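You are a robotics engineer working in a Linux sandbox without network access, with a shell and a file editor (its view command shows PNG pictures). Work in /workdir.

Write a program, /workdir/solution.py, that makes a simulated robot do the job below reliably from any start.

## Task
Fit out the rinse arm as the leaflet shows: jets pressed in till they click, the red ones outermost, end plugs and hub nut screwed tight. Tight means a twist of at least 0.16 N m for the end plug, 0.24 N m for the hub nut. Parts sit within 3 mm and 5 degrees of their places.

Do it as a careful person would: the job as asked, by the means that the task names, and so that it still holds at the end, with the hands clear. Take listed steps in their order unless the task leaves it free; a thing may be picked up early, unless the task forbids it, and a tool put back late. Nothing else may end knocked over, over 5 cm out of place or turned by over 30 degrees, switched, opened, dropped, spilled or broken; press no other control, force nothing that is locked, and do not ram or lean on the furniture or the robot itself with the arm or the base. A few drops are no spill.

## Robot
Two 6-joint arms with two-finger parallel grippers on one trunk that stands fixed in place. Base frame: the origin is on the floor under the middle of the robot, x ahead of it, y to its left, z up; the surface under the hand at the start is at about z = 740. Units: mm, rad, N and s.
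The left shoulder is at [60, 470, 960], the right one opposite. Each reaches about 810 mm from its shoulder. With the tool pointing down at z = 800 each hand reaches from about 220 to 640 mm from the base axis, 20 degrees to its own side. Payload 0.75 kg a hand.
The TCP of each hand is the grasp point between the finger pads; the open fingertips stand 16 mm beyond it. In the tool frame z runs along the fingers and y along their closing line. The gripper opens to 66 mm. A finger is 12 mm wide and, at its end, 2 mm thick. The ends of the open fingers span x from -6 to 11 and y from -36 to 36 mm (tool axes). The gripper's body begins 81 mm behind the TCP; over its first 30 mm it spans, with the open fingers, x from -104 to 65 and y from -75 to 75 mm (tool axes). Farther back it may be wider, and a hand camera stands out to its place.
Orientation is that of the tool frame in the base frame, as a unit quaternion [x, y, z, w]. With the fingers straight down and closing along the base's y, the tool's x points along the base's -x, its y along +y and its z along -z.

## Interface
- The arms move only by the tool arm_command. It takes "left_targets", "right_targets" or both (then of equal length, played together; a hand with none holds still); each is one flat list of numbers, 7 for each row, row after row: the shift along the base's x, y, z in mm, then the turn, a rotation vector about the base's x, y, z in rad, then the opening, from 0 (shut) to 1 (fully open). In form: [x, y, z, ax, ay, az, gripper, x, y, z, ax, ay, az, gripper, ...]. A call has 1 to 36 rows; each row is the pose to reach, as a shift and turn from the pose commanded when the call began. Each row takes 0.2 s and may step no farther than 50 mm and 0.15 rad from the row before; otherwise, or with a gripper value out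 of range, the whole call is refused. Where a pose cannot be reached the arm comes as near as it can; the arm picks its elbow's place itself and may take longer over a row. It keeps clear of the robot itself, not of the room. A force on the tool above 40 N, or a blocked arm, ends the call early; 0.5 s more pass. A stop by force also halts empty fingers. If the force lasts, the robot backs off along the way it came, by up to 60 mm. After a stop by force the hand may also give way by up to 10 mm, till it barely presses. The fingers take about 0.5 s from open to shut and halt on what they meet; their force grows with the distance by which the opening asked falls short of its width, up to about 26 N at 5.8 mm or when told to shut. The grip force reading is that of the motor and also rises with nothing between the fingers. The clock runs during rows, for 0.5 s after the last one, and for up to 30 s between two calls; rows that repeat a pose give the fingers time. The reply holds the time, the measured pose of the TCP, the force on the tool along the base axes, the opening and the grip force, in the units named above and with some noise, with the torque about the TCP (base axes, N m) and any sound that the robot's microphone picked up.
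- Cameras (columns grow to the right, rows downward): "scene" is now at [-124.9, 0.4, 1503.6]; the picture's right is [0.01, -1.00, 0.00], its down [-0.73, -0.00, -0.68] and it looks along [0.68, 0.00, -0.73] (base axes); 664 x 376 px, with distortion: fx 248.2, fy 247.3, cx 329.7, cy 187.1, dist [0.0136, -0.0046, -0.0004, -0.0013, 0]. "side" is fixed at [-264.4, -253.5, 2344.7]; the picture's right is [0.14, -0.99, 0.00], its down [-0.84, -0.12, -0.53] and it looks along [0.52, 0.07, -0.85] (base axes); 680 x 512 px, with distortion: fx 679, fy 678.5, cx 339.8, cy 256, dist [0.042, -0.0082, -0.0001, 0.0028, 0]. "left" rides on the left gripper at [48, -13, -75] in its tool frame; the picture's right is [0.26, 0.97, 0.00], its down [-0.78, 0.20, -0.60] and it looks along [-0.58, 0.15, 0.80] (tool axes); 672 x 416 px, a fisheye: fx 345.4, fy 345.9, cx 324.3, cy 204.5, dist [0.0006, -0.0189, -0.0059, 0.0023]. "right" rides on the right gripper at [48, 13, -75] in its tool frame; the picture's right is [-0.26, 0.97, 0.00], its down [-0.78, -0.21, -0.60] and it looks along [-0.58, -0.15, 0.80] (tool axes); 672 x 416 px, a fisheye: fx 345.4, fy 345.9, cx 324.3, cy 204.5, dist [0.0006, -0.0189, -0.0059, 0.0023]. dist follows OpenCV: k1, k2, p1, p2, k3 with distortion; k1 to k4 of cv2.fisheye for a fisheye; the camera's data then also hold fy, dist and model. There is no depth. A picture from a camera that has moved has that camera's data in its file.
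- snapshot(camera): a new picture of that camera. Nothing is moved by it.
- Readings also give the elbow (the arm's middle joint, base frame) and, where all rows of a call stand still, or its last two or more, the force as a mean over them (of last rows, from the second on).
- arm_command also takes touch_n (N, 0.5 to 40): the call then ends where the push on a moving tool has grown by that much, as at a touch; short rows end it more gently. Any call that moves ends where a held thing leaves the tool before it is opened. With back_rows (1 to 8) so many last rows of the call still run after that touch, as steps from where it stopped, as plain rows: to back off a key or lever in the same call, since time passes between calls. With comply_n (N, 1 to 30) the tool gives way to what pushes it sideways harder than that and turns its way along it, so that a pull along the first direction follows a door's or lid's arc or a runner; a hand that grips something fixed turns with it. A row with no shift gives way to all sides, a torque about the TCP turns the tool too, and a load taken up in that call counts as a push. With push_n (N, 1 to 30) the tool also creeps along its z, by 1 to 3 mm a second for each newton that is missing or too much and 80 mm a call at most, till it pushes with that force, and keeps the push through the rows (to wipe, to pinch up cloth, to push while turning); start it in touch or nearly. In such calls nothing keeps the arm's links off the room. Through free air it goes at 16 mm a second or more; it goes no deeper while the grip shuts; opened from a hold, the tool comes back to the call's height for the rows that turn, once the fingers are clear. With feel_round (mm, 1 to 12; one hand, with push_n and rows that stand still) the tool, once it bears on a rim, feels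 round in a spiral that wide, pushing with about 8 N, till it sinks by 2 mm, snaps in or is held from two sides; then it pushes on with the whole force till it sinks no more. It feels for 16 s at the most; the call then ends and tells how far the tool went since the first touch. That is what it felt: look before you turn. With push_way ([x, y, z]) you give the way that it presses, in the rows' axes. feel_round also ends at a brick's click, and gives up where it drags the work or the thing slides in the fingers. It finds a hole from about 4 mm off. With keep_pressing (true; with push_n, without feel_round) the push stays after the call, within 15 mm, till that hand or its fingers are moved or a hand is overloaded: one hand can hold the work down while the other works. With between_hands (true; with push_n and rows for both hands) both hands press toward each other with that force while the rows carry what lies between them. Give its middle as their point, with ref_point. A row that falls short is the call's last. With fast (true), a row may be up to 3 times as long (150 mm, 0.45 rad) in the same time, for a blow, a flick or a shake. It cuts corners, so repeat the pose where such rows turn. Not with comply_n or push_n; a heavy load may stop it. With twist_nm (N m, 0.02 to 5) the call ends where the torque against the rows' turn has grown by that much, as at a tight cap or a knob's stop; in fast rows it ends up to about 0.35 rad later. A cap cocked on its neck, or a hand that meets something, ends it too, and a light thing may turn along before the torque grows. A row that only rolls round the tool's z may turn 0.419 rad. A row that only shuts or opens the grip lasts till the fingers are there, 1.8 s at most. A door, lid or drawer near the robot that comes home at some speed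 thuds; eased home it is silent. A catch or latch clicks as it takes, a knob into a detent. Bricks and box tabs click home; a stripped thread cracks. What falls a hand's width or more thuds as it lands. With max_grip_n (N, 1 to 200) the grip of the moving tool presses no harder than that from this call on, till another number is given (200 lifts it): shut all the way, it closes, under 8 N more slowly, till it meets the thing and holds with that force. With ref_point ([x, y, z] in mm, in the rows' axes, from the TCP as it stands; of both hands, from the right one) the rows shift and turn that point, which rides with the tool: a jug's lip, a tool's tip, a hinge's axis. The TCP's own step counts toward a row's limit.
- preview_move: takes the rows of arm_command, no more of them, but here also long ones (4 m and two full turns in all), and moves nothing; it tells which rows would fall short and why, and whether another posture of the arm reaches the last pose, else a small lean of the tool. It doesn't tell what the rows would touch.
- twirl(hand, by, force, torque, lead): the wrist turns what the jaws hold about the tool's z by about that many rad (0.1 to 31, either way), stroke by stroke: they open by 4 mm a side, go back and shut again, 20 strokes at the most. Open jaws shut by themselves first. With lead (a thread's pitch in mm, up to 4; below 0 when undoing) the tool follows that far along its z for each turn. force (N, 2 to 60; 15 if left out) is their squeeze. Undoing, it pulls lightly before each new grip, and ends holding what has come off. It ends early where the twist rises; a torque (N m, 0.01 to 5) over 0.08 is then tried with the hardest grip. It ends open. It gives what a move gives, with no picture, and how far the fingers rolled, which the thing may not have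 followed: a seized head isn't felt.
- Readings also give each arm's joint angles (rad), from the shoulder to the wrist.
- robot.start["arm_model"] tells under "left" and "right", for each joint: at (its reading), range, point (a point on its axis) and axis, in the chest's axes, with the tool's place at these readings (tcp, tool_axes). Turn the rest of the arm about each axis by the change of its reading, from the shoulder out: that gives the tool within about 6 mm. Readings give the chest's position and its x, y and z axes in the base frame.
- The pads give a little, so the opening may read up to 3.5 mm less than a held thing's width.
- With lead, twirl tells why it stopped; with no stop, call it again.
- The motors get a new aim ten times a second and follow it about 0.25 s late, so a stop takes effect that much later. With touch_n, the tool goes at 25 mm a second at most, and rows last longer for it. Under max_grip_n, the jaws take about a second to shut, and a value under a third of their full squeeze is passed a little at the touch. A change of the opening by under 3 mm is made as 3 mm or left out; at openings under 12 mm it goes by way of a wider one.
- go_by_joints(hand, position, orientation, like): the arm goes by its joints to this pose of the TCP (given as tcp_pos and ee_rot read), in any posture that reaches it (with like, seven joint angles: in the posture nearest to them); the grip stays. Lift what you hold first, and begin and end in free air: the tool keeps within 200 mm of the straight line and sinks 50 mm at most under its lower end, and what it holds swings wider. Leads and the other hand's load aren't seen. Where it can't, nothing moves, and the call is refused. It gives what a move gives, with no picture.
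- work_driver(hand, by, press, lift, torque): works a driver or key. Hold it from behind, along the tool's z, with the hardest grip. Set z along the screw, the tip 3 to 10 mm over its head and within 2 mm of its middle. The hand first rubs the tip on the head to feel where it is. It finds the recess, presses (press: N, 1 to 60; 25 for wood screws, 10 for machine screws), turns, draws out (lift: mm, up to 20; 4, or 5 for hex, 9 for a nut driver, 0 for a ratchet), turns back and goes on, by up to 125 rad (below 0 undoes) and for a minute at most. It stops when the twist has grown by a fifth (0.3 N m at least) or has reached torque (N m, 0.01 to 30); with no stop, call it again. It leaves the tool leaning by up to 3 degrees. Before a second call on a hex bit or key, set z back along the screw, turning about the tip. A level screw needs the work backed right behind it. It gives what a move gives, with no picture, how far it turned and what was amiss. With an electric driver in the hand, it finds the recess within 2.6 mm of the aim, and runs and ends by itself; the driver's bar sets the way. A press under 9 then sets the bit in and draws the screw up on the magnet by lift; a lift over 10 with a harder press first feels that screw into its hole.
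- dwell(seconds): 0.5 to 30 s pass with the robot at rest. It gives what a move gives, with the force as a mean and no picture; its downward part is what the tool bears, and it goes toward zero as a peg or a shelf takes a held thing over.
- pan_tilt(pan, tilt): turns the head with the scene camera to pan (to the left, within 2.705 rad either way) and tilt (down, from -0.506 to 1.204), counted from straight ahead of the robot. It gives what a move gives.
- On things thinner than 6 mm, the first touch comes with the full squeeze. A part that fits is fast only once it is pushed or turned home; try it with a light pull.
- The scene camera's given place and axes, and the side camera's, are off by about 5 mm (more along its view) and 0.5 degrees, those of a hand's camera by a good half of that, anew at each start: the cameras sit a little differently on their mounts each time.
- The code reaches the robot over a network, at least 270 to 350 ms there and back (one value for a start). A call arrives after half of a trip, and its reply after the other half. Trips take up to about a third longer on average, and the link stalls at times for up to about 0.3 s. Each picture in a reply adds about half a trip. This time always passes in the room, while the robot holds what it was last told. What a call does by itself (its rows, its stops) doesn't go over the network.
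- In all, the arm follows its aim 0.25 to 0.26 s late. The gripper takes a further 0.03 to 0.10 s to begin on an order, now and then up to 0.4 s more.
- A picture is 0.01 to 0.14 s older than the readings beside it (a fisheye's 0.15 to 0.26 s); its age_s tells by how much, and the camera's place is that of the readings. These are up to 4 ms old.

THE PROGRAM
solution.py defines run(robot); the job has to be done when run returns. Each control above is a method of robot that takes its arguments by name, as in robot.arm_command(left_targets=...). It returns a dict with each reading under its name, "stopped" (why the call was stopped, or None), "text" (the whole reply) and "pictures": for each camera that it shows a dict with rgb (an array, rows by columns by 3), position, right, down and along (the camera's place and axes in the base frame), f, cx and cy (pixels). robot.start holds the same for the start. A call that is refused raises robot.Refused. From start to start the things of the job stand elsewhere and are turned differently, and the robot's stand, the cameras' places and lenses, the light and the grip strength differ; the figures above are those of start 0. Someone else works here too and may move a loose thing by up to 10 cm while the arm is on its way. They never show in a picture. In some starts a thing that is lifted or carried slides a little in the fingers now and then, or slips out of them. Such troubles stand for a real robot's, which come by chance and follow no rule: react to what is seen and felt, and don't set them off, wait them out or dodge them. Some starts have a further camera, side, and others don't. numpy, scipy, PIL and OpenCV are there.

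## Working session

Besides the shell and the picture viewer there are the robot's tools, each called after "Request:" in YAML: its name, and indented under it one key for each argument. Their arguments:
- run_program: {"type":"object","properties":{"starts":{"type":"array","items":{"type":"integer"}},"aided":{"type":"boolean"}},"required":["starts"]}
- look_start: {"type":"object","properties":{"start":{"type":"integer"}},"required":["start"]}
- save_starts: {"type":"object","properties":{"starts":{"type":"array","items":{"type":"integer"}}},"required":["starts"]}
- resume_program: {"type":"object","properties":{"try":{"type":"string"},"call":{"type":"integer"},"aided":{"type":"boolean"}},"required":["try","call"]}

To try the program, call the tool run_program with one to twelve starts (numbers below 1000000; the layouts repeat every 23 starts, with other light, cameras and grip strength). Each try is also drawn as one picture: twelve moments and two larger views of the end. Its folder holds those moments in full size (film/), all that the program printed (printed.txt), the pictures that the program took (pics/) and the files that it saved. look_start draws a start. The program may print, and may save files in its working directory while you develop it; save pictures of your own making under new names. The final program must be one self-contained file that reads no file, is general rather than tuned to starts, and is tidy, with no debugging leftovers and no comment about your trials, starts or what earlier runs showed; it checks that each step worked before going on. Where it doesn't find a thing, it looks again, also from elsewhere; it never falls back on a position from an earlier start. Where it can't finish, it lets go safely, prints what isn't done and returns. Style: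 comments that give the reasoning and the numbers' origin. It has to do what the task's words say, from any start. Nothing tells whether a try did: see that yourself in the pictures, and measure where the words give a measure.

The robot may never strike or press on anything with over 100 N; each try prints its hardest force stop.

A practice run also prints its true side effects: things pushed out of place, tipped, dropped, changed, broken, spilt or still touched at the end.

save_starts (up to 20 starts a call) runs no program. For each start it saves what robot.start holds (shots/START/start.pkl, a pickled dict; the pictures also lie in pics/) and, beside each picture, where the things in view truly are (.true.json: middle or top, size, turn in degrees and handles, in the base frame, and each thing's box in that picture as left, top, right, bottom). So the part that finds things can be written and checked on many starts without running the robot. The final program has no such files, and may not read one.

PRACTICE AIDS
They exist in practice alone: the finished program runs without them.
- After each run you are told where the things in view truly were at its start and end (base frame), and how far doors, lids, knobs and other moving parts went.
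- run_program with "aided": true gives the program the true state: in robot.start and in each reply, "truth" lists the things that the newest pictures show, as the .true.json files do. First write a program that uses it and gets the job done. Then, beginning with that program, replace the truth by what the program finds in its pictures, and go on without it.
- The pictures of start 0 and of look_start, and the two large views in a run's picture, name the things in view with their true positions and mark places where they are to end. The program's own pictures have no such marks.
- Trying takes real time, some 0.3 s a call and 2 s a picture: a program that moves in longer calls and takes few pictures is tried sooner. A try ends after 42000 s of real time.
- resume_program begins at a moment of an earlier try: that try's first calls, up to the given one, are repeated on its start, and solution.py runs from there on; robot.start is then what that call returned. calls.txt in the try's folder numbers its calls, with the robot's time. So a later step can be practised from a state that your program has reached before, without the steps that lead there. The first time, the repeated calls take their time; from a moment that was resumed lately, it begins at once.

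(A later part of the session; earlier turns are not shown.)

```bash
cd /workdir; cat src/3_vision.py
```

```text
# ----------------------------------------------------------------------------
# Pictures
# ----------------------------------------------------------------------------

class Picture:
    """A hand camera's picture, with the arm's readings that go with it."""

    def __init__(self, data, side, joints, gap):
        self.side, self.joints, self.fingers = side, joints, finger_shape(gap)
        self.rgb = np.asarray(data["rgb"], np.float32)
        self.size = np.array(self.rgb.shape[1::-1])
        self.focal = np.array([data["f"], data["fy"]])
        self.centre = np.array([data["cx"], data["cy"]])
        self.dist = data["dist"]
        # Colours are logs of red over green, blue over green and green.  Taking the
        # green table top as their zero removes the light's tint and level.
        red, green, blue = np.log(cv2.GaussianBlur(self.rgb, (0, 0), 0.8) + 4).transpose(2, 0, 1)
        self.colours = np.dstack([red - green, blue - green, green])
        greenish = (self.colours[..., :2].max(2) < -0.1) & (self.rgb[..., 1] > 60)
        if greenish.any():
            self.colours -= np.median(self.colours[greenish], axis=0)
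        self.table = (np.abs(self.colours[..., :2]).max(2) < 0.11) & (self.colours[..., 2] > -0.75)
        self.likenesses = {None: np.zeros_like(green)}

    def likeness(self, kind):
        """For each pixel, near 1 if it has the kind's colour and near 0 if not."""
        if kind not in self.likenesses:
            distance = (((self.colours - kind.colour) / kind.spread) ** 2).sum(2)
            self.likenesses[kind] = np.float32(1 / (1 + distance ** 3))
        return self.likenesses[kind]

    def stretch(self, angle):
        k, square = self.dist, angle * angle
        return 1 + square * (k[0] + square * (k[1] + square * (k[2] + square * k[3])))

    def project(self, points):
        """Pixels of points in the camera's frame (the fisheye model of OpenCV)."""
        off_axis = np.maximum(np.hypot(points[..., 0], points[..., 1]), 1e-9)
        angle = np.arctan2(off_axis, points[..., 2])
        scale = angle * self.stretch(np.minimum(angle, 1.2)) / off_axis
        return points[..., :2] * scale[..., None] * self.focal + self.centre

    def rays(self, pixels):
        flat = (np.asarray(pixels, float) - self.centre) / self.focal
        angle = bent = np.linalg.norm(flat, axis=-1, keepdims=True)
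        for _ in range(6):
            angle = bent / self.stretch(np.minimum(angle, 1.2))
        return np.concatenate([unit(flat) * np.sin(angle), np.cos(angle)], -1)

    def shows(self, pixels, border=6):
        # Beyond 1.02 focal lengths from the middle lie the lens's black corners.
        inside = ((pixels > border) & (pixels < self.size - 1 - border)).all(-1)
        return inside & (np.linalg.norm((pixels - self.centre) / self.focal, axis=-1) < 1.02)

    def across(self, image, pixels, normals, steps):
        """The image's values at these distances along the normals."""
        places = np.float32(pixels[:, None] + steps[:, None] * normals[:, None])
        return cv2.remap(image, places, None, cv2.INTER_CUBIC, borderMode=cv2.BORDER_REPLICATE)

    def outline(self, edges, view):
        """Pixels, outward normals and lengths in pixels of edge pieces."""
        pixels = self.project(carry(view, edges[:, :3]))
        along = 10 * (self.project(carry(view, edges[:, :3] + 0.1 * edges[:, 3:6])) - pixels)
        normals = unit(along[:, ::-1] * (-1, 1))
        outward = self.project(carry(view, edges[:, :3] + 0.1 * edges[:, 6:9])) - pixels
        normals[(normals * outward).sum(1) < 0] *= -1
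        return pixels, normals, np.linalg.norm(along, axis=1)

    def find_edges(self, pixels, normals, inside, kind, reach):
        """Offset along each normal to the likeliest edge nearby, and whether there is one."""
        steps = np.arange(-reach - 1, reach + 1.01, 0.25)
        slope = 4 * ndimage.gaussian_filter1d(self.across(self.rgb, pixels, normals, steps),
                                              2.5, axis=1, order=1, mode="nearest")
        strength = np.where(inside[:, None] == DARK, np.maximum(slope.sum(2), 0) / np.sqrt(3),
                            np.linalg.norm(slope, axis=2))
        peaks = np.zeros_like(strength)
        middle = strength[:, 3:-3]
        peaks[:, 3:-3] = middle * (middle >= strength[:, 2:-4]) * (middle >= strength[:, 4:-2])
        inner, outer = (self.across(self.likeness(kind), pixels, normals, steps + away)
                        for away in (-2.5, 2.5))
        fitting = np.where(inside[:, None] == OWN_COLOUR, 0.2 + np.maximum(inner - outer, 0), 1)
        merit = np.sqrt(peaks) * fitting * np.exp(-(steps / reach) ** 2)
        rows, best = np.arange(len(pixels)), merit.argmax(1).clip(1, len(steps) - 2)
        before, at, after = (strength[rows, best + k] for k in (-1, 0, 1))
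        vertex = 0.5 * (before - after) / np.minimum(before - 2 * at + after, -1e-6)
        # Grain alone gives slopes of up to about 6 grey levels a pixel.
        return steps[best] + 0.25 * vertex.clip(-1, 1), peaks[rows, best] > 8


class Body:
    """A shape at a pose in the frame "table", "bar" or "tool".

    slack holds how far its pose may be off: three shifts and three turns.  After a
    fit, support is the share of its visible edges that the picture bears out, and
    seen is their length in pixels.
    """

    def __init__(self, shape, frame, at=None, slack=(0,) * 6):
        self.shape, self.frame = shape, frame
        self.at = np.eye(4) if at is None else at
        self.slack = np.array(slack, float)
        self.support = self.seen = 0.0

    @property
    def upright(self):
        return self.at[2, 2] > 0.5

    @property
    def merit(self):
        return self.support ** 4 * self.seen


def resting(kind, place, tilt=0.0, yaw=0.0):
    """A loose part with its origin at place (table frame), tipped by tilt toward yaw."""
    if not tilt:
        return Body(kind.seated, "table", pose(place), (5, 5, 0.3, 0, 0, 0))
    at = pose(place, turn([0, 0, yaw]) @ turn([0, tilt, 0]))
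    return Body(kind.whole, "table", at, (5, 5, 0.5, 0, 0, 0.3))


# ----------------------------------------------------------------------------
# What is known of the robot's errors and of the rinse arm's place
# ----------------------------------------------------------------------------

class Estimate:
    """A Kalman filter fed with the edges in the hand cameras' pictures.

    For each arm it holds the joints' offsets (6), the camera's offset on its mount
    (6) and a rest that is valid only near the pose of the last picture (6); then
    the rinse arm's x, y, z and yaw.  The spreads are those that the task gives.
    """

    FIRST = {"left": 0, "right": 18}
    REST = np.array([1.0] * 3 + [0.004] * 3)

    def __init__(self):
        self.reset()

    def reset(self):
        arm = np.r_[0.02, 0.02, 0.02, 0.05, 0.04, 0.04, [3.0] * 3, [0.004] * 3, self.REST]
        self.state = np.zeros(40)
        self.state[38] = 740 + BAR_ABOVE_TABLE
        self.covariance = np.diag(np.r_[arm, arm, 50, 50, 4, 0.3] ** 2)
        self.anchor = {side: np.eye(4) for side in SHOULDER}
        self.bar_known = False

    def save(self):
        return self.state.copy(), self.covariance.copy()

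    def restore(self, saved):
        self.state, self.covariance = (array.copy() for array in saved)

    def part(self, side, state=None):
        state = self.state if state is None else state
        return state[self.FIRST[side]:self.FIRST[side] + 18].reshape(3, 6)

    def nearness(self, side, tool):
        """How much of the rest still holds at a pose: it fades over about 150 mm."""
        anchor = self.anchor[side]
        moved = np.r_[tool[:3, 3] - anchor[:3, 3], 140 * (tool - anchor)[:3, :3].ravel()]
        return np.exp(-0.5 * (moved @ moved) / 150 ** 2)

    def tool(self, side, joints, state=None):
        """Where the tool truly is at these joint readings."""
        offsets, _, rest = self.part(side, state)
        tool = chain(side, joints + offsets)[0]
        rest = rest * self.nearness(side, tool)
        return nudged(tool, rest[:3], rest[3:])

    def joints(self, side, tool):
        """The joint readings at which the tool truly has this pose."""
        offsets, _, rest = self.part(side)
        rest = rest * self.nearness(side, tool)
        return solve_joints(side, nudged(tool, -rest[:3], -rest[3:])) - offsets

    def frame(self, name, state=None):
        """The frame "bar", or "table": the same one lowered to the table's top."""
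        x, y, z, yaw = (self.state if state is None else state)[36:]
        return pose([x, y, z - BAR_ABOVE_TABLE * (name == "table")], turn([0, 0, yaw]))

    def views(self, picture, state=None):
        """Each frame's pose in the camera's frame."""
        error = self.part(picture.side, state)[1]
        tool = inverse(nudged(camera_mount(picture.side), error[:3], error[3:]))
        base = tool @ inverse(self.tool(picture.side, picture.joints, state))
        return {"tool": tool, "base": base, "bar": base @ self.frame("bar", state),
                "table": base @ self.frame("table", state)}

    def arrive(self, picture):
        """Carry the rest over to the pose of a new picture."""
        side = picture.side
        tool = self.tool(side, picture.joints)
        keep = self.nearness(side, tool)
        rest = self.FIRST[side] + np.arange(12, 18)
        self.state[rest] *= keep
        self.covariance[rest] *= keep
        self.covariance[:, rest] *= keep
        self.covariance[rest, rest] += (1.03 - keep ** 2) * self.REST ** 2
        # The rinse arm lies loose in its cradle, with about a millimetre of play.
        self.covariance[[36, 37, 39], [36, 37, 39]] += np.array([0.2, 0.2, 0.001]) ** 2
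        self.anchor[side] = tool

    def visible_edges(self, picture, bodies, others=()):
        """For each body, the edge pieces that are in the picture and not hidden."""
        frames = self.views(picture)
        views = [frames[body.frame] @ body.at for body in [*bodies, *others]]
        blinds = [(body.shape, inverse(view)) for body, view in zip([*bodies, *others], views)]
        blinds.append((picture.fingers, inverse(frames["tool"])))
        result = []
        for body, view in zip(bodies, views):
            edges = body.shape.edges(inverse(view)[:3, 3])
            edges = edges[picture.shows(picture.project(carry(view, edges[:, :3])))]
            for shape, back in blinds:
                if body.shape is not picture.fingers or shape is not picture.fingers:
                    edges = edges[~shape.hides(back[:3, 3], carry(back @ view, edges[:, :3]))]
            result.append(edges)
        return result

    def adjust(self, picture, bodies, match, reaches, learn=True):
        """Gauss-Newton fit of the state and the bodies' free poses to a picture.

        match(reach) gives, for each body, points on it, the pixels where they are
        seen, the normals along which that is known, and weights.  Without learn,
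        only the bodies are moved.
        """
        first = self.FIRST[picture.side]
        free = np.r_[first:first + 18, 36:40] if learn else np.zeros(0, int)
        slack = np.concatenate([body.slack for body in bodies])
        loose = np.flatnonzero(slack)
        start, placed = self.state.copy(), [body.at for body in bodies]
        prior = np.diag(np.r_[np.zeros(len(free)), slack[loose] ** 2])
        prior[:len(free), :len(free)] = self.covariance[np.ix_(free, free)]
        information, scale = np.linalg.inv(prior), np.sqrt(np.diag(prior))

        def unpack(change):
            state, moves = start.copy(), np.zeros(len(slack))
            state[free] += change[:len(free)]
            moves[loose] = change[len(free):]
            return state, [nudged(at, m[:3], m[3:]) for at, m in zip(placed, moves.reshape(-1, 6))]

        def residuals(change, matches):
            state, poses = unpack(change)
            frames = self.views(picture, state)
            return np.concatenate([
                ((picture.project(carry(frames[body.frame] @ at, points)) - pixels) * normals).sum(1)
                for body, at, (points, pixels, normals, _) in zip(bodies, poses, matches)])

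        change, hessian = np.zeros(len(scale)), information
        for reach in reaches:
            matches = match(reach)
            miss = residuals(change, matches)
            slopes = np.column_stack([(residuals(change + step, matches) - miss) / step.sum()
                                      for step in np.diag(1e-3 * scale)])
            # Cauchy weights, so that edges of other things pull only a little.
            step = np.zeros(len(scale))
            for _ in range(3):
                weights = np.concatenate([m[3] for m in matches])
                weights = weights / (1 + ((miss + slopes @ step) / (0.3 * reach)) ** 2)
                hessian = information + slopes.T @ (slopes * weights[:, None])
                step = -np.linalg.solve(hessian, information @ change + slopes.T @ (weights * miss))
            change = change + step
            self.state, poses = unpack(change)
            for body, at in zip(bodies, poses):
                body.at = at
        if learn:
            # The other arm's errors follow through their correlation with these.
            count, posterior = len(free), inverse(hessian)
            gain = self.covariance[:, free] @ information[:count, :count]
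            self.state = start + gain @ change[:count]
            self.covariance += gain @ (posterior - prior)[:count, :count] @ gain.T
            self.covariance = (self.covariance + self.covariance.T) / 2

    def fit(self, picture, bodies, reaches=(6, 4, 3, 2, 1.5), learn=True, others=()):
        """Fit the bodies' edges to the picture, looking ever less far for them.

        The others only hide what lies behind them.
        """
        def match(reach):
            frames, matches = self.views(picture), []
            for body, edges in zip(bodies, self.visible_edges(picture, bodies, others)):
                pixels, normals, lengths = picture.outline(edges, frames[body.frame] @ body.at)
                offsets, found = np.zeros(0), np.zeros(0, bool)
                if len(edges):
                    offsets, found = picture.find_edges(
                        pixels, normals, edges[:, 9], body.shape.kind, reach)
                body.seen = lengths.sum()
                body.support = lengths[found & (np.abs(offsets) < 1)].sum() / max(body.seen, 1)
                # An edge is good to about 0.5 px, with errors alike over some 12 px.
                matches.append((edges[:, :3], pixels + offsets[:, None] * normals, normals,
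                                found * np.minimum(lengths, 12) / 12 / 0.5 ** 2))
            return matches

        self.adjust(picture, bodies, match, reaches, learn)
        match(2)

    def fit_fingers(self, picture):
        """Learn the camera's place on its mount from the fingers' outline.

        Their hollows have edges too, on which a fit from afar may lock.  So the first
        fit begins at that shift, of all up to 10 mm, at which all edges are dark inside.
        """
        sideways = self.FIRST[picture.side] + 7
        if self.covariance[sideways, sideways] > 1:
            edges, view = picture.fingers.fixed_edges, self.views(picture)["tool"]
            normals = picture.outline(edges, view)[1]
            shifts = box(*[np.arange(-10, 11)] * 3)
            pixels = picture.project(carry(view, edges[:, :3] - shifts[:, None]))
            inner, outer = (cv2.remap(picture.colours, np.float32(pixels + away * normals), None,
                                      cv2.INTER_LINEAR)[..., 2] for away in (-2, 2))
            self.part(picture.side)[1, :3] += shifts[np.tanh(2 * (outer - inner)).sum(1).argmax()]
        self.fit(picture, [Body(picture.fingers, "tool")], (6, 4, 2))

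    def regain(self, picture, bodies, others):
        """Shift the arm's rest if fixed bodies lie beyond a fit's reach of about 2 mm.

        A true fit is borne out along over 0.6 of the edges, a false one along under 0.4.
        """
        before = self.save()
        for shift in [0 * UP, *ring(3.5, 0, 6)]:
            self.part(picture.side)[2, :3] += shift
            self.fit(picture, bodies, (6, 3, 2), others=others)
            self.restore(before)
            if sum((body.support - 0.55) * body.seen for body in bodies) >= 0:
                self.part(picture.side)[2, :3] += shift
                if shift.any(): dbg("   >> REGAINED", shift)  #D
                return
        dbg("   >> LOST", [(round(b.support, 2), round(b.seen)) for b in bodies if b.seen])  #D

    def search(self, picture, body, starts, others=()):
        """Fit one body from each of these poses on, till a fit is convincing; keep the best."""
        best = -1, body.at
        for body.at in starts:
            self.fit(picture, [body], (8, 4, 2), learn=False, others=others)
            merit = body.support * min(body.seen / 100, 1)
            if merit > best[0] + 0.03:
                best = merit, body.at
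            if merit > 0.82:
                break
        body.at = best[1]


def on_plane(picture, view, pixels, height):
    """Where the sight lines of pixels meet a level plane of the viewed frame."""
    back = inverse(view)
    rays = picture.rays(pixels) @ back[:3, :3].T
    return back[:3, 3] + rays * (back[2, 3] - height) / np.maximum(-rays[..., 2:], 1e-3)


def blobs(mask):
    """Centre, area and the pixels of a band around it, for each patch of a mask."""
    _, labels, stats, centres = cv2.connectedComponentsWithStats(mask.astype(np.uint8))
    for label in 1 + np.flatnonzero(stats[1:, 4] >= 8):
        x, y, width, height, area = stats[label]
        x0, y0 = max(x - 8, 0), max(y - 8, 0)
        away = ndimage.distance_transform_edt(labels[y0:y + height + 8, x0:x + width + 8] != label)
        rows, columns = np.nonzero((away > 3) & (away <= 6))
        yield centres[label], area, (rows + y0, columns + x0)


def hole_pairings(estimate, picture):
    """Ways to pair dark spots with the bar's holes, best first; no calibration is needed.

    Any two spots may be any two holes.  That fixes a line and a scale on the table,
    and a pairing is the better the more spots it puts on holes.
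    """
    level = picture.rgb.max(2)
    around = cv2.morphologyEx(level, cv2.MORPH_CLOSE, np.ones((45, 45), np.uint8))
    view, pixels, spots = estimate.views(picture)["base"], [], []
    for centre, area, band in blobs(level < 0.55 * around):
        spot = on_plane(picture, view, centre, estimate.state[38])
        rim = picture.project(carry(view, spot + ring(5, 0))).astype(np.float32)
        on_grey = np.median(picture.likeness(COVER)[band]) > 0.3  # the bar has the cover's colour
        if on_grey and 0.25 < area / max(cv2.contourArea(rim), 1) < 2.6:
            pixels.append(centre)
            spots.append(spot)
    pixels, spots = np.reshape(pixels, (-1, 2)), np.reshape(spots, (-1, 3))
    holes, pairings = np.array(HOLES, float), {}
    for a, b in zip(*np.nonzero(spots[:, None, 1] < spots[None, :, 1] - 25)):
        for i, j in zip(*np.triu_indices(len(holes), 1)):
            along = (spots[b] - spots[a]) / (holes[j] - holes[i])
            if abs(np.linalg.norm(along) - 1) < 0.2:
                centre = spots[a] - holes[i] * along
                apart = np.linalg.norm(centre + holes[:, None, None] * along - spots, axis=2)
                hits = np.flatnonzero(apart.min(1) < 6)
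                if len(hits) >= 3:
                    pairings[(*hits, *apart.argmin(1)[hits])] = (
                        (1 - (apart.min(1)[hits] / 9) ** 2).sum(), holes[hits],
                        pixels[apart.argmin(1)[hits]], centre, np.arctan2(-along[0], along[1]))
    return [pairing[1:] for pairing in sorted(pairings.values(), key=lambda p: -p[0])]


def lock_on_bar(estimate, picture, first):
    """Fit the rinse arm from its holes on.  Its edges tell if the pairing was right.

    The holes are nearly evenly spaced, so a camera's first lock has to show much of
    the bar, and later ones must lie within half a spacing of what is expected.
    """
    before, bar = estimate.save(), Body(bar_shape(()), "bar")
    for holes, pixels, centre, yaw in hole_pairings(estimate, picture)[:8]:
        if not estimate.bar_known:
            estimate.state[[36, 37, 39]] = centre[0], centre[1], yaw
        elif np.linalg.norm(centre[:2] - estimate.state[36:38]) > (70 if first else 20):
            continue
        points = np.repeat(holes[:, None] * (0, 1, 0), 2, axis=0)
        matches = [(points, np.repeat(pixels, 2, axis=0), np.tile(np.eye(2), (len(holes), 1)),
                    np.full(len(points), 1 / 2.0 ** 2))]
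        estimate.adjust(picture, [Body(Shape(), "bar")], lambda _: matches, (200, 60, 15))
        estimate.fit(picture, [bar], (4, 3, 2, 1.5))
        dbg("   lock", bar.support, round(bar.seen))  #D
        if bar.support > 0.7 and bar.seen > (550 if first else 200):
            estimate.bar_known = True
            return True
        estimate.restore(before)
    return False


def guess_poses(picture, view, kind, pixel, fallen):
    """The ways in which a part with its middle at a pixel may rest on the table or a rack."""
    for tilt in [0, *kind.tilts] if fallen else [0]:
        for yaw in np.radians(np.arange(0, 360, 30)) if tilt == ON_ITS_SIDE else [0]:
            axis = turn([0, 0, yaw]) @ turn([0, tilt, 0]) @ UP
            middle = (kind.height - kind.stem * bool(tilt)) / 2
            for ground in (0, RACK_TOP - kind.stem * (not tilt)):
                height = ground + kind.lift(tilt) + middle * axis[2]
                yield resting(kind, on_plane(picture, view, pixel, height) - middle * axis, tilt, yaw)


def spot_parts(estimate, picture, kinds, fallen):
    """The patches that look like whole parts, each in the pose that fits it best.

    Only parts of the fallen kinds may be other than upright.
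    """
    frames = estimate.views(picture)
    hand = inverse(frames["tool"])
    for kind in kinds:
        mask = ndimage.binary_fill_holes(ndimage.binary_opening(picture.likeness(kind) > 0.5))
        for centre, area, band in blobs(mask):
            # A part with a stem sits in a white rack, or stands on its stem on the table.
            racked = bool(kind.stem) and picture.table[band].mean() < 0.8
            rest = RACK_TOP if racked else kind.stem
            place = on_plane(picture, frames["table"], centre, rest + kind.height / 2)
            place[2] = rest
            corners = np.vstack(kind.seated.corners) + place
            outline = picture.project(carry(frames["table"], corners)).astype(np.float32)
            expected = cv2.contourArea(cv2.convexHull(outline))
            behind_finger = picture.fingers.hides(hand[:3, 3], carry(hand @ frames["table"], [place]))
            ground = picture.table[band] | racked & (picture.colours[band][:, 2] > 0)
            if (0.55 < area / max(expected, 1) < 1.5 and expected > 40 and ground.mean() > 0.6
                    and picture.shows(outline, 0).all() and not behind_finger[0]):
                bodies = [resting(kind, place)]
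                if kind in fallen:
                    bodies = list(guess_poses(picture, frames["table"], kind, centre, True))
                for body in bodies:
                    estimate.fit(picture, [body], (5, 3, 2, 1.5)[kind not in fallen:], learn=False)
                yield max(bodies, key=lambda body: body.merit), bodies
```

```bash
cd /workdir; cat src/4_arm.py src/5_stance.py
```

```text
# ----------------------------------------------------------------------------
# Moving a soft arm
# ----------------------------------------------------------------------------

FULL_OPENING = 66.0
# Torque for each radian that a joint's command lies beyond the joint, in N m.
STIFFNESS = np.array([260.0, 260, 320, 16, 70, 8])


def sag_and_friction(side, q):
    """Where a joint rests, relative to its command, and the half width of its dead band.

    Both grow with the weight on the joint; the factors were fitted to joint readings.
    """
    tool, axes, points = chain(side, q)
    masses = [((points[1] + points[2]) / 2, 0.8, 1), ((points[2] + points[3]) / 2, 0.9, 2),
              (points[3] + 80 * tool[:3, 2], 0.9, 5)]
    load = sum(9.81e-3 * mass * (np.arange(6) <= last) * (axes * np.cross(UP, at - points)).sum(1)
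               for at, mass, last in masses)
    sag = np.array([0, 2.55 * load[1], 1.55 * load[2], 0, 2 + 6 * load[4], 0])
    return sag / 1000, np.array([2.2, 3 + 1.42 * abs(load[1]), 6, 3, 4, 2]) / 1000


def span(start, end):
    """Length of a move in mm; turns count as in a row's limits (50 mm or 0.15 rad)."""
    return max(np.linalg.norm(end[:3, 3] - start[:3, 3]),
               333 * np.linalg.norm(turn_between(start, end)))


def blend(start, end, share):
    return nudged(start, share * (end[:3, 3] - start[:3, 3]), share * turn_between(start, end))


def eased(length, pace):
    """Shares of a move that starts and ends gently, with at most pace mm to a row."""
    count = 1 + int(1.5 * length / pace + 0.9)
    shares = np.arange(1, count + 1) / count
    return shares ** 2 * (3 - 2 * shares)


def straight(start, end, pace):
    return [blend(start, end, share) for share in eased(span(start, end), pace)]


def swung(side, start, end, pace):
    """A move that is straight in the joints, so the wrist never passes its singularity.

    It is lifted where it would sink under the straight line.
    """
    first, last = solve_joints(side, start), solve_joints(side, end)
    tools = []
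    for share in eased(max(span(start, end), 200 * np.abs(last - first).max()), pace):
        tool = chain(side, first + share * (last - first))[0]
        height = start[2, 3] + share * (end[2, 3] - start[2, 3])
        tools.append(raised(tool, max(height - tool[2, 3], 0)))
    return tools


class Trouble(Exception):
    """A step did not go as planned."""


class Arm:
    """One arm, moved to true poses: its errors, sag and friction are allowed for."""

    def __init__(self, robot, estimate, side):
        self.robot, self.estimate, self.side = robot, estimate, side
        self.read(robot.start)
        self.command = self.reported
        self.opening = self.gap
        self.drag = np.zeros(6)
        self.command_known = self.clicked = False

    def read(self, reply):
        def reading(name):
            return np.array(reply[f"{self.side}_{name}"], float)

        self.reply = reply
        self.reported = pose(reading("tcp_pos"), Rotation.from_quat(reading("ee_rot")).as_matrix())
        self.gap, self.force = float(reading("finger_gap")), reading("force")
        self.torque = reading("ft_torque")
        # The joint readings come in steps of 0.1 degrees; the TCP's are finer.
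        q = np.delete(reading("joint angles"), 2) * JOINT_SIGNS[self.side]
        rough = chain(self.side, q)[0]
        miss = np.r_[self.reported[:3, 3] - rough[:3, 3], turn_between(rough, self.reported)]
        noise = np.array([0.1] * 3 + [0.001] * 3)
        system = np.vstack([jacobian(self.side, q) / noise[:, None], np.eye(6) / 0.0006])
        self.joints = q + np.linalg.lstsq(system, np.r_[miss / noise, np.zeros(6)], rcond=None)[0]

    @property
    def tool(self):
        return self.estimate.tool(self.side, self.joints)

    def ask(self, control, **arguments):
        try:
            return getattr(self.robot, control)(**arguments)
        except self.robot.Refused as refusal:
            raise Trouble(f"{control} was refused: {refusal}") from refusal

    def picture(self):
        data = self.ask("snapshot", camera=self.side)["pictures"][self.side]
        picture = Picture(data, self.side, self.joints, self.gap)
        self.estimate.arrive(picture)
        return picture

    def jump(self, tool):
        """Go through free air by the joints, which also makes the commanded pose known."""
        q = self.estimate.joints(self.side, tool)
        command = chain(self.side, q - sag_and_friction(self.side, q)[0])[0]
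        self.read(self.ask(
            "go_by_joints", hand=self.side, position=command[:3, 3].tolist(),
            orientation=Rotation.from_matrix(command[:3, :3]).as_quat().tolist(),
            like=np.insert(q * JOINT_SIGNS[self.side], 2, 0).tolist()))
        self.command, self.command_known, self.drag = command, True, np.zeros(6)

    def play(self, commands, **options):
        """Send commanded poses as rows."""
        commands = [blend(a, b, share) for a, b in zip([self.command, *commands], commands)
                    for share in np.linspace(0, 1, 2 + int(span(a, b) / 48))[1:]]
        for first in range(0, len(commands), 36):
            rows = [np.r_[command[:3, 3] - self.command[:3, 3], turn_between(self.command, command),
                          np.clip(self.opening / FULL_OPENING, 0, 1)]
                    for command in commands[first:first + 36]]
            targets = {f"{self.side}_targets": np.concatenate(rows).tolist()}
            self.read(self.ask("arm_command", **targets, **options))
            self.command = commands[first + len(rows) - 1]
            self.clicked |= "heard: snap" in self.reply["text"]
            if "out of reach" in self.reply["text"]:
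                self.command_known = False
            if "commanded pose is now the measured" in self.reply["text"]:
                sag = sag_and_friction(self.side, self.joints)[0]
                self.command = chain(self.side, self.joints - sag)[0]
                self.command_known, self.drag = False, np.zeros(6)
            if self.reply["stopped"]:
                raise Trouble(self.reply["stopped"])

    def follow(self, tools, push=0, point=(0, 0, 0), hold=2):
        """Pass through true poses, bearing down at a point (tool frame) with push newtons."""
        commands, before = [], self.joints
        for tool in tools:
            q = self.estimate.joints(self.side, tool)
            spring = -jacobian(self.side, q, carry(tool, point))[2] * push / 1000 / STIFFNESS
            self.drag = np.clip(self.drag + (q - before) / 0.0003, -1, 1)
            sag, friction = sag_and_friction(self.side, q)
            commands.append(chain(self.side, q - sag + friction * self.drag + spring)[0])
            before = q
        self.play(commands + commands[-1:] * hold)

    def move(self, goal, pace=32):
        self.follow(straight(self.tool, goal, pace))

    def travel(self, goal, level):
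        """Up to a level that clears everything on the table, across, and down to goal."""
        if np.linalg.norm(wrist_offset(self.side, goal)) > 603:
            raise Trouble("a pose is out of reach")
        up, over = (raised(tool, max(level - tool[2, 3], 0)) for tool in (self.tool, goal))
        if not self.command_known:
            self.move(up)
            self.jump(up)
        self.follow(straight(self.tool, up, 40) + swung(self.side, up, over, 40)
                    + straight(over, goal, 30))

    def press(self, tool, point, forces):
        """Bear straight down at a point (tool frame), with each of the forces for a row.

        Each joint is commanded beyond its place by just its share of the load, so the
        tool neither leans nor slides aside.
        """
        q = self.estimate.joints(self.side, tool)
        sag, friction = sag_and_friction(self.side, q)
        spring = -jacobian(self.side, q, carry(tool, point))[2] / 1000 / STIFFNESS
        self.play([chain(self.side, q - sag + force * spring
                         + friction * np.clip(force * spring / 0.002, -1, 1))[0]
                   for force in [*forces, forces[-1], forces[-1]]])

    def steer(self, point, target, gain=0.7):
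        """One step of feedback for a point (tool frame); the height is only lowered.

        The wrist, which sticks least, makes the sideways part and the shoulder the
        height.  The other joints keep their commands, so friction holds them.
        """
        at = carry(self.tool, point)
        slopes, miss = jacobian(self.side, self.joints, at)[:3], (target - at) * (gain, gain, 1)
        step = np.zeros(6)
        step[1] = max(np.linalg.solve(slopes[:, [1, 3, 4]], miss)[0], 0)
        step[3:5] = np.linalg.solve(slopes[:2, 3:5], (miss - slopes @ step)[:2])
        goal = chain(self.side, solve_joints(self.side, self.command) + step)[0]
        self.play(straight(self.command, goal, 4) + [goal])

    def approach(self, goal, point, tolerance):
        """Come down to a pose in free air, with a point (tool frame) right on its mark.

        Each new command leaves the joints up to a millimetre off at random, while
        going on downward keeps their friction one-sided.
        """
        target = carry(goal, point)
        self.move(raised(goal, 7), pace=10)
        self.steer(point, target + 3 * UP)
        for _ in range(6):
            self.steer(point, target)
            miss = carry(self.tool, point) - target
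            if np.hypot(*miss[:2]) < tolerance and miss[2] < 1:
                break
        return miss

    def relax(self):
        """Take all push off the tool where it stands."""
        self.drag = np.zeros(6)
        sag = sag_and_friction(self.side, self.joints)[0]
        self.play(straight(self.command, chain(self.side, self.joints - sag)[0], 12))

    def grip(self, opening, force=200, rows=3):
        self.opening = opening
        self.play([self.command] * rows, max_grip_n=force)


# ----------------------------------------------------------------------------
# Choosing how to hold the hand
# ----------------------------------------------------------------------------

PINCH = np.array([5.0, 0, 16])  # the middle of the fingertips in the tool's frame
PITCHES = np.radians(np.arange(10, 51, 4))
YAW_STEP = np.radians(5)


def pinch(place, yaw, pitch):
    """The tool's pose with the fingertips (12 mm wide) reaching down to place."""
    axes = tool_axes(yaw, pitch)
    return pose(place + 6 * np.sin(pitch) * UP - axes @ PINCH, axes)


def hand_points(gap):
    """Points all over the fingers, the rail, the camera and the motor (tool frame)."""
    solids = finger_shape(gap).corners + [
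        box((-25, 25), (-75, 75), (-115, -85)), box((40, 65), (-28, 28), (-98, -72)),
        box((-107, -55), (-35, 35), (-150, -107))]
    shares = np.linspace(0, 1, 7)[:, None, None, None]
    points = np.vstack([(c + shares * (c[:, None] - c)).reshape(-1, 3) for c in solids])
    return points[np.unique(np.round(points / 5), axis=0, return_index=True)[1]]


def clearance(points, posts):
    """Least distance of points from upright posts (rows of x, y, radius and top)."""
    points = points[points[:, 2] < posts[:, 3].max(initial=0) + 10, None]
    beside = np.linalg.norm(points[..., :2] - posts[:, :2], axis=2) - posts[:, 2]
    return np.maximum(beside, points[..., 2] - posts[:, 3]).min(initial=10)


def strain(side, tool):
    """Cost of a posture; a part of it is 1 well before the posture becomes impossible.

    The arm is straight at a reach of 606 mm and its shoulder ends at 1.22 rad.  The
    wrist is singular where its middle joint is 0, and the joints beside that one end
    at 3.05 rad.
    """
    q = solve_joints(side, tool)
    reach = np.linalg.norm(wrist_offset(side, tool))
    excess = [(reach - 540) / 70, (reach - 578) / 10, (260 - reach) / 30, (q[1] - 1.13) / 0.04,
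              (0.5 - q[4]) / 0.2, (q[4] - 1.8) / 0.2, (abs(q[3]) - 1.5) / 0.8, (abs(q[5]) - 2) / 0.5]
    return (np.maximum(excess, 0) ** 2).sum()


class Site:
    """Where the fingertips are to be, how far apart, among which posts, and how far
    the hand is to turn about them there."""

    def __init__(self, place, gap, posts, sweep=0.0):
        self.place, self.points, self.sweep = place, hand_points(gap), sweep
        near = np.linalg.norm(posts[:, :2] - place[:2], axis=1) < 170 + posts[:, 2]
        self.posts = posts[near & (posts[:, 3] > place[2])]

    def best_yaw(self, side, pitch):
        """The least cost at this pitch, and the yaw at which a clockwise sweep begins."""
        x, y, _ = self.place - SHOULDER[side]
        aside = YAW_STEP * np.arange(-22, 23)
        tools = [pinch(self.place, np.arctan2(y, x) + angle, pitch) for angle in aside]
        room = np.array([clearance(carry(tool, self.points), self.posts) for tool in tools])
        costs = [strain(side, tool) for tool in tools] + 0.2 * aside ** 2 + ((10 - room) / 5) ** 2
        costs = ndimage.maximum_filter1d(costs, 1 + round(self.sweep / YAW_STEP),
                                         mode="constant", cval=np.inf)
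        return costs.min(), np.arctan2(y, x) + aside[costs.argmin()] + self.sweep / 2


class Stance:
    """The best way for one arm to work at some sites in turn.

    A part keeps its lean in the fingers, so one pitch has to serve at all of them.
    At about 25 degrees the camera sees both a part's top and its stem.
    """

    def __init__(self, side, sites, pitches=PITCHES):
        self.side, self.cost = side, np.inf
        for pitch in pitches:
            costs, yaws = zip(*(site.best_yaw(side, pitch) for site in sites))
            cost = sum(costs) + 4 * (pitch - np.radians(25)) ** 2
            if cost < self.cost:
                self.cost, self.pitch, self.yaws = cost, pitch, yaws
```

```bash
cd /workdir; sed -n 1,300p src/6_job.py
```

```text
# ----------------------------------------------------------------------------
# The job
# ----------------------------------------------------------------------------

class Way:
    """How a kind of part is fitted.  Heights are those of its origin over the bar.

    It first touches its hole or the spindle at mouth, slides freely down to rest, and
    is pressed or screwed from there to home.  It is held with the fingertips at tip
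    over its origin and squeeze newtons.  In that grip it is urged over its chamfer with
    up to urge newtons and pushed home with up to push newtons.  What is not home then is
    pressed on its top with the fingertips press_gap apart, or screwed to twist N m in
    strokes of so many degrees.
    """

    def __init__(self, mouth, rest, home, tip=2, squeeze=200, urge=8, push=0, press_gap=0,
                 twist=0, stroke=0):
        self.mouth, self.rest, self.home, self.tip = mouth, rest, home, tip
        self.squeeze, self.urge, self.push, self.press_gap = squeeze, urge, push, press_gap
        self.twist, self.stroke = twist, np.radians(np.arange(0, stroke + 1, 7.5))


WAYS = {
    BUSH: Way(SPINDLE_TOP, 8, 1, tip=6, press_gap=15.5),
    # The rubber seal gives about 1 mm for each newton, so it is held lightly.
    SEAL: Way(21, 19.6, HUB_TOP, tip=1, squeeze=8, urge=0, push=12, press_gap=33),
    COVER: Way(SPINDLE_TOP, 21, 21, tip=1, press_gap=30),
    # A stroke of 90 degrees brings the fingers back onto flats of the eight-sided nut.
    NUT: Way(SPINDLE_TOP, 37.6, 29, tip=4, twist=0.24, stroke=90),
    BLUE: Way(7.8, 0.5, 0, urge=12, push=24),
    RED: Way(7.8, 0.5, 0, urge=12, push=24),
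    # The plug's stem is a long lever below the pads, so a firm push would swing it round.
    # The bar's far end is nearly out of reach, which leaves room for short strokes only.
    PLUG: Way(8.3, 5.2, 0.6, tip=2.3, urge=4, twist=0.16, stroke=60),
}
# The leaflet's order, with each part's place along the bar.
STEPS = ([(kind, 0) for kind in (BUSH, SEAL, COVER, NUT)] + [(BLUE, y) for y in BLUE_HOLES]
         + [(RED, y) for y in RED_HOLES] + [(PLUG, y) for y in PLUG_HOLES])
THREAD_PITCH = 1.5
FEASIBLE = 6  # a stance that costs more than this is out of reach or touches something

# Views of the rinse arm from three sides for each hand: the place along the bar that
# the fingers point at, yaw and pitch in degrees, and the distance.
BAR_VIEWS = {"right": [(-60, 70, 25, 100), (40, 20, 40, 110), (-120, -30, 15, 100)],
             "left": [(130, -25, 35, 230), (135, -5, 40, 110), (150, -70, 45, 100)]}
# Overviews of the table: distance from the shoulder, bearing inward and pitch in degrees.
LOOKOUTS = [[(450, 35, 15), (430, 0, 5), (290, 35, -10), (420, 60, 0)],
            [(300, 5, -10), (300, 60, -10), (520, 20, 15), (400, -25, 0), (520, 55, 15)]]


def lookout(side, distance, bearing, pitch):
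    yaw = np.radians(bearing) * -np.sign(SHOULDER[side][1])
    return pose(SHOULDER[side] + distance * heading(yaw), tool_axes(yaw, np.radians(pitch)))


def around(middle, first, second, count):
    """Poses on a grid spanned by two steps, those nearest to its middle first."""
    steps = np.arange(-count, count + 1.0)
    shifts = [i * np.array(first) + j * np.array(second) for i in steps for j in steps]
    return [nudged(middle, shift) for shift in sorted(shifts, key=np.linalg.norm)]


def standing(kind, place):
    return Body(kind.seated, "table", pose(place), (5, 5, 0.3, 0, 0, 0))


def opening_for(kind, margin=9):
    return min(2 * (kind.radius + margin), FULL_OPENING)


class Job:
    def __init__(self, robot):
        self.estimate = Estimate()
        self.arms = {side: Arm(robot, self.estimate, side) for side in SHOULDER}
        self.arm = self.arms["left"]
        self.todo, self.trouble = list(STEPS), None
        self.loose, self.fitted, self.held = [], [], None
        self.overviews, self.calibrated = [], False
        self.delivered = False  # whether this step's part may be on its place

    # -- Places ---------------------------------------------------------------

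    def on_bar(self, y, z=0.0):
        return carry(self.estimate.frame("bar"), [0, y, z])

    def where(self, body):
        frame = self.arm.tool if body.frame == "tool" else self.estimate.frame(body.frame)
        return carry(frame, body.at[:3, 3])

    def bar_bodies(self, *covered):
        filled = [round(body.at[1, 3]) for body in self.fitted] + list(covered)
        return [Body(bar_shape(filled), "bar"), *self.fitted]

    def posts(self, without=None):
        """All that stands on the table, as upright posts (x, y, radius, top)."""
        bar, table = self.on_bar(0)[2], self.estimate.frame("table")[2, 3]
        posts = [(*self.on_bar(y)[:2], 40, bar) for y in range(-200, 201, 20)]
        posts += [(*self.on_bar(0)[:2], 27, bar + HUB_TOP)]
        for body in self.loose + self.fitted:
            kind, (x, y, z) = body.shape.kind, self.where(body)
            if body is not without and not (body.frame == "bar" and without == round(body.at[1, 3])):
                posts.append((x, y, kind.radius, z + kind.height))
            if body.frame == "table" and body.at[2, 3] > RACK_TOP - 4:
                posts.append((x, y, 38, table + RACK_TOP))
        return np.array(posts)

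    def side_for(self, y):
        return min(SHOULDER, key=lambda side: np.linalg.norm(self.on_bar(y) - SHOULDER[side]))

    def travel(self, goal):
        # At this level a held part passes some 30 mm over the spindle.
        self.arm.travel(goal, self.on_bar(0, SPINDLE_TOP + 62)[2])

    def park(self):
        self.travel(pose(SHOULDER[self.arm.side] + (270, 0, 0), tool_axes(0, 0)))

    def use(self, side):
        """Only one arm is over the work at a time."""
        if side != self.arm.side:
            self.park()
            self.arm = self.arms[side]

    # -- Finding things -------------------------------------------------------

    def calibrate(self):
        """Learn the arms' and their cameras' errors from the fingers and the rinse arm."""
        def locks_from(tool, first):
            self.travel(tool)
            picture = self.arm.picture()
            self.estimate.fit_fingers(picture)
            ok = lock_on_bar(self.estimate, picture, first); show(self, picture, self.bar_bodies(), "cal", ok, self.estimate.state[36:])  #D
            return ok  #D
            return lock_on_bar(self.estimate, picture, first)

        self.estimate.reset()
        for side, views in BAR_VIEWS.items():
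            self.use(side)
            if not self.estimate.bar_known and not any(
                    locks_from(lookout(side, *view), True) for view in sum(LOOKOUTS, [])):
                raise Trouble("the rinse arm is not to be seen")
            locks = int(side == "right")
            for y, yaw, pitch, distance in views:
                axes = tool_axes(np.radians(yaw), np.radians(pitch))
                locks += locks_from(pose(self.on_bar(y) - distance * axes[:, 2], axes), locks == 0)
            if locks < 2:
                raise Trouble(f"the {side} camera does not make out the rinse arm")
        self.calibrated = True

    def notice(self, picture):
        """Add the parts that a picture shows to the loose ones."""
        for kind, place in spot_parts(self.estimate, picture, {kind for kind, _ in self.todo}):
            body = standing(kind, place)
            self.estimate.fit(picture, [body], (3, 2, 1.5), learn=False)
            place = self.where(body)
            on_rinse_arm = (np.abs(body.at[:2, 3]) < (40, 235)).all()
            reachable = min(np.linalg.norm(place - at) for at in SHOULDER.values()) < 810
            rivals = [b for b in self.loose if np.linalg.norm((self.where(b) - place)[:2]) < 20]
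            if body.support < 0.9 and reachable: dbg("   spot", kind.name, place, body.support, round(body.seen), on_rinse_arm, len(rivals))  #D
            if (body.support > 0.75 and reachable and not on_rinse_arm
                    and all(b.support ** 4 * b.seen < body.support ** 4 * body.seen for b in rivals)):
                self.loose = [b for b in self.loose if b not in rivals] + [body]

    def survey(self):
        """Look the table over afresh, from more and more places till all parts are seen."""
        self.loose, self.overviews = [], []
        sides = sorted(SHOULDER, key=lambda side: side != self.arm.side)
        for views in LOOKOUTS:
            for side in sides:
                self.use(side)
                for view in views:
                    self.travel(lookout(side, *view))
                    picture = self.arm.picture()
                    self.estimate.fit(picture, self.bar_bodies(), (4, 3, 2, 1.5))
                    self.overviews.append((picture, self.estimate.views(picture)["base"]))
                    self.notice(picture)
                    show(self, picture, self.loose + self.bar_bodies(), "survey")  #D
                    seen = [body.shape.kind for body in self.loose]
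                    wanted = [kind for kind, _ in self.todo]
                    if all(seen.count(kind) >= wanted.count(kind) for kind in wanted):
                        return

    def find(self, kind):
        if not any(body.shape.kind is kind for body in self.loose):
            self.survey()
        parts = [body for body in self.loose if body.shape.kind is kind]
        if not parts:
            raise Trouble(f"no {kind.name} is to be seen")
        return parts

    def refit(self, body, starts, others=()):
        """Fit a body that has about one of these poses to a new picture."""
        picture = self.arm.picture()
        before = self.estimate.save()
        was = body.at[:3, 3]  #D
        if others:
            self.estimate.regain(picture, others, [body])
        self.estimate.search(picture, body, starts, others)
        self.estimate.fit(picture, [body, *others])
        show(self, picture, [body, *others], "held" if body is self.held else body.frame, "moved", body.at[:3, 3] - was)  #D
        if body.support < 0.5 or body.seen < 60:
            self.estimate.restore(before)
            raise Trouble(f"the {body.shape.kind.name} is not where it was thought to be")

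    def refit_held(self, *others):
        if self.held.shape.kind is SEAL:
            # It is as wide as the gap, less what the pads give, or has sprung back round.
            width = (self.arm.gap + 1.2) / (2 * SEAL.radius)
            self.held.at[:3, 1] = unit(self.held.at[:3, 1]) * (1 if width > 0.96 else width)
        self.refit(self.held, around(self.held.at, (3, 0, 0), (0, 0, 3), 3), others)

    def measure(self, kind, y, likely):
        """The height of the part that stands at this place on the bar, at its highest side."""
        way = WAYS[kind]
        heights = sorted(np.arange(way.home, way.mouth, 2.5), key=lambda z: abs(z - likely))
        starts = [pose([0, y, z]) for z in [likely, *heights]]
        if kind is SEAL:
            # It may hang on the bush's edge with its other side on the hub, 0.3 rad aslant.
            starts += [pose([0, y, 15], turn(slant)) for slant in ring(0.3, 0, 12)]
        body = Body(kind.seated, "bar", starts[0], (1, 1, 2, 0.02, 0.02, 0))
        self.refit(body, starts, self.bar_bodies(y))
        # The bare hub alone bears out up to half of a part's edges.
        if (body.support < 0.62 or np.hypot(body.at[0, 3], body.at[1, 3] - y) > 2.5
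                or body.at[2, 3] < way.home - 2):
            raise Trouble(f"the {kind.name} is not on its place")
        return body.at[2, 3] + kind.radius * max(np.hypot(*body.at[:2, 2]) - 0.04, 0)

    # -- Picking and setting down ---------------------------------------------

    def site(self, kind, place, without=None, sweep=0.0):
        return Site(place + WAYS[kind].tip * UP, opening_for(kind), self.posts(without), sweep)

    def seat_site(self, kind, y):
        way = WAYS[kind]
        place = self.on_bar(y, way.home if way.twist else way.rest)
        site = self.site(kind, place, without=y, sweep=way.stroke[-1])
        site.points = hand_points(opening_for(kind, 5))
        return site

    def holds(self, kind):
        # The pads give by up to 3.5 mm, and the seal by some 7 mm more.
        return -11 < self.arm.gap - 2 * kind.radius < 2

    def pick(self, part, yaw, pitch):
        arm, kind = self.arm, part.shape.kind

        def grasp():
            return pinch(self.where(part) + WAYS[kind].tip * UP, yaw, pitch)

        self.loose = [body for body in self.loose if body is not part]
        arm.opening = opening_for(kind)
        self.travel(raised(grasp(), 80))
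        # Seen from a little behind, the part lies clear of the fingers.
        for back, count in ((60, 3), (28, 1)):
            arm.move(nudged(grasp(), back * (0.6 * UP - 0.5 * grasp()[:3, 2])), pace=20)
            self.refit(part, around(part.at, (5, 0, 0), (0, 5, 0), count))
        miss = arm.approach(raised(grasp(), 0.7), PINCH, 1)
        dbg("   approach", miss)  #D
        self.refit(part, [part.at])
        # Closing fingers centre the part between them.
        at = inverse(arm.tool) @ pose(self.where(part), turn([0, 0, yaw]))
        at[1, 3] = 0
        # They stop just short first, so as not to jolt the part and its rack.
        arm.grip(2 * kind.radius + 4, rows=1)
        arm.grip(0, WAYS[kind].squeeze, rows=5)
        dbg("   gap", arm.gap)  #D
        if not self.holds(kind):
            raise Trouble(f"the fingers missed the {kind.name}")
        self.held = Body(kind.whole, "tool", at, (2, 1, 2, 0.03, 0.08, 0.03))
        arm.move(raised(grasp(), 12), pace=6)
        arm.move(raised(grasp(), 60), pace=20)
        self.refit_held()

    def held_pitch(self):
        """The pitch at which the held part is upright, as it leans in the fingers now."""
        return np.arctan2(-self.held.at[0, 2], -self.held.at[2, 2])

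    def holding_at(self, place, yaw):
        """The tool's pose that puts the held part upright at place."""
        axes = tool_axes(yaw, self.held_pitch())
        axes = turn(np.cross(axes @ self.held.at[:3, 2], UP)) @ axes
        tool = pose(place - axes @ self.held.at[:3, 3], axes)
        if strain(self.arm.side, tool) > FEASIBLE:
            raise Trouble(f"the {self.held.shape.kind.name} has turned in the fingers")
        return tool

    def descend(self, target):
        """Lower the held part to target in steps of 2 mm, or till it bears on something.

        The soft arm presses with about 1.3 N for each millimetre that it lags, and a
        part stays put in the fingers up to about 5 N.
        """
        lag = 0
        while lag < 3.5 and (height := self.where(self.held)[2]) > target[2]:
            self.arm.steer(self.held.at[:3, 3], np.r_[target[:2], height - 2], 0.5)
            lag = max(lag + 2 - height + self.where(self.held)[2], 0)

    def release(self, kind):
        self.arm.relax()
        self.arm.grip(opening_for(kind, 5))
        self.held = None
```

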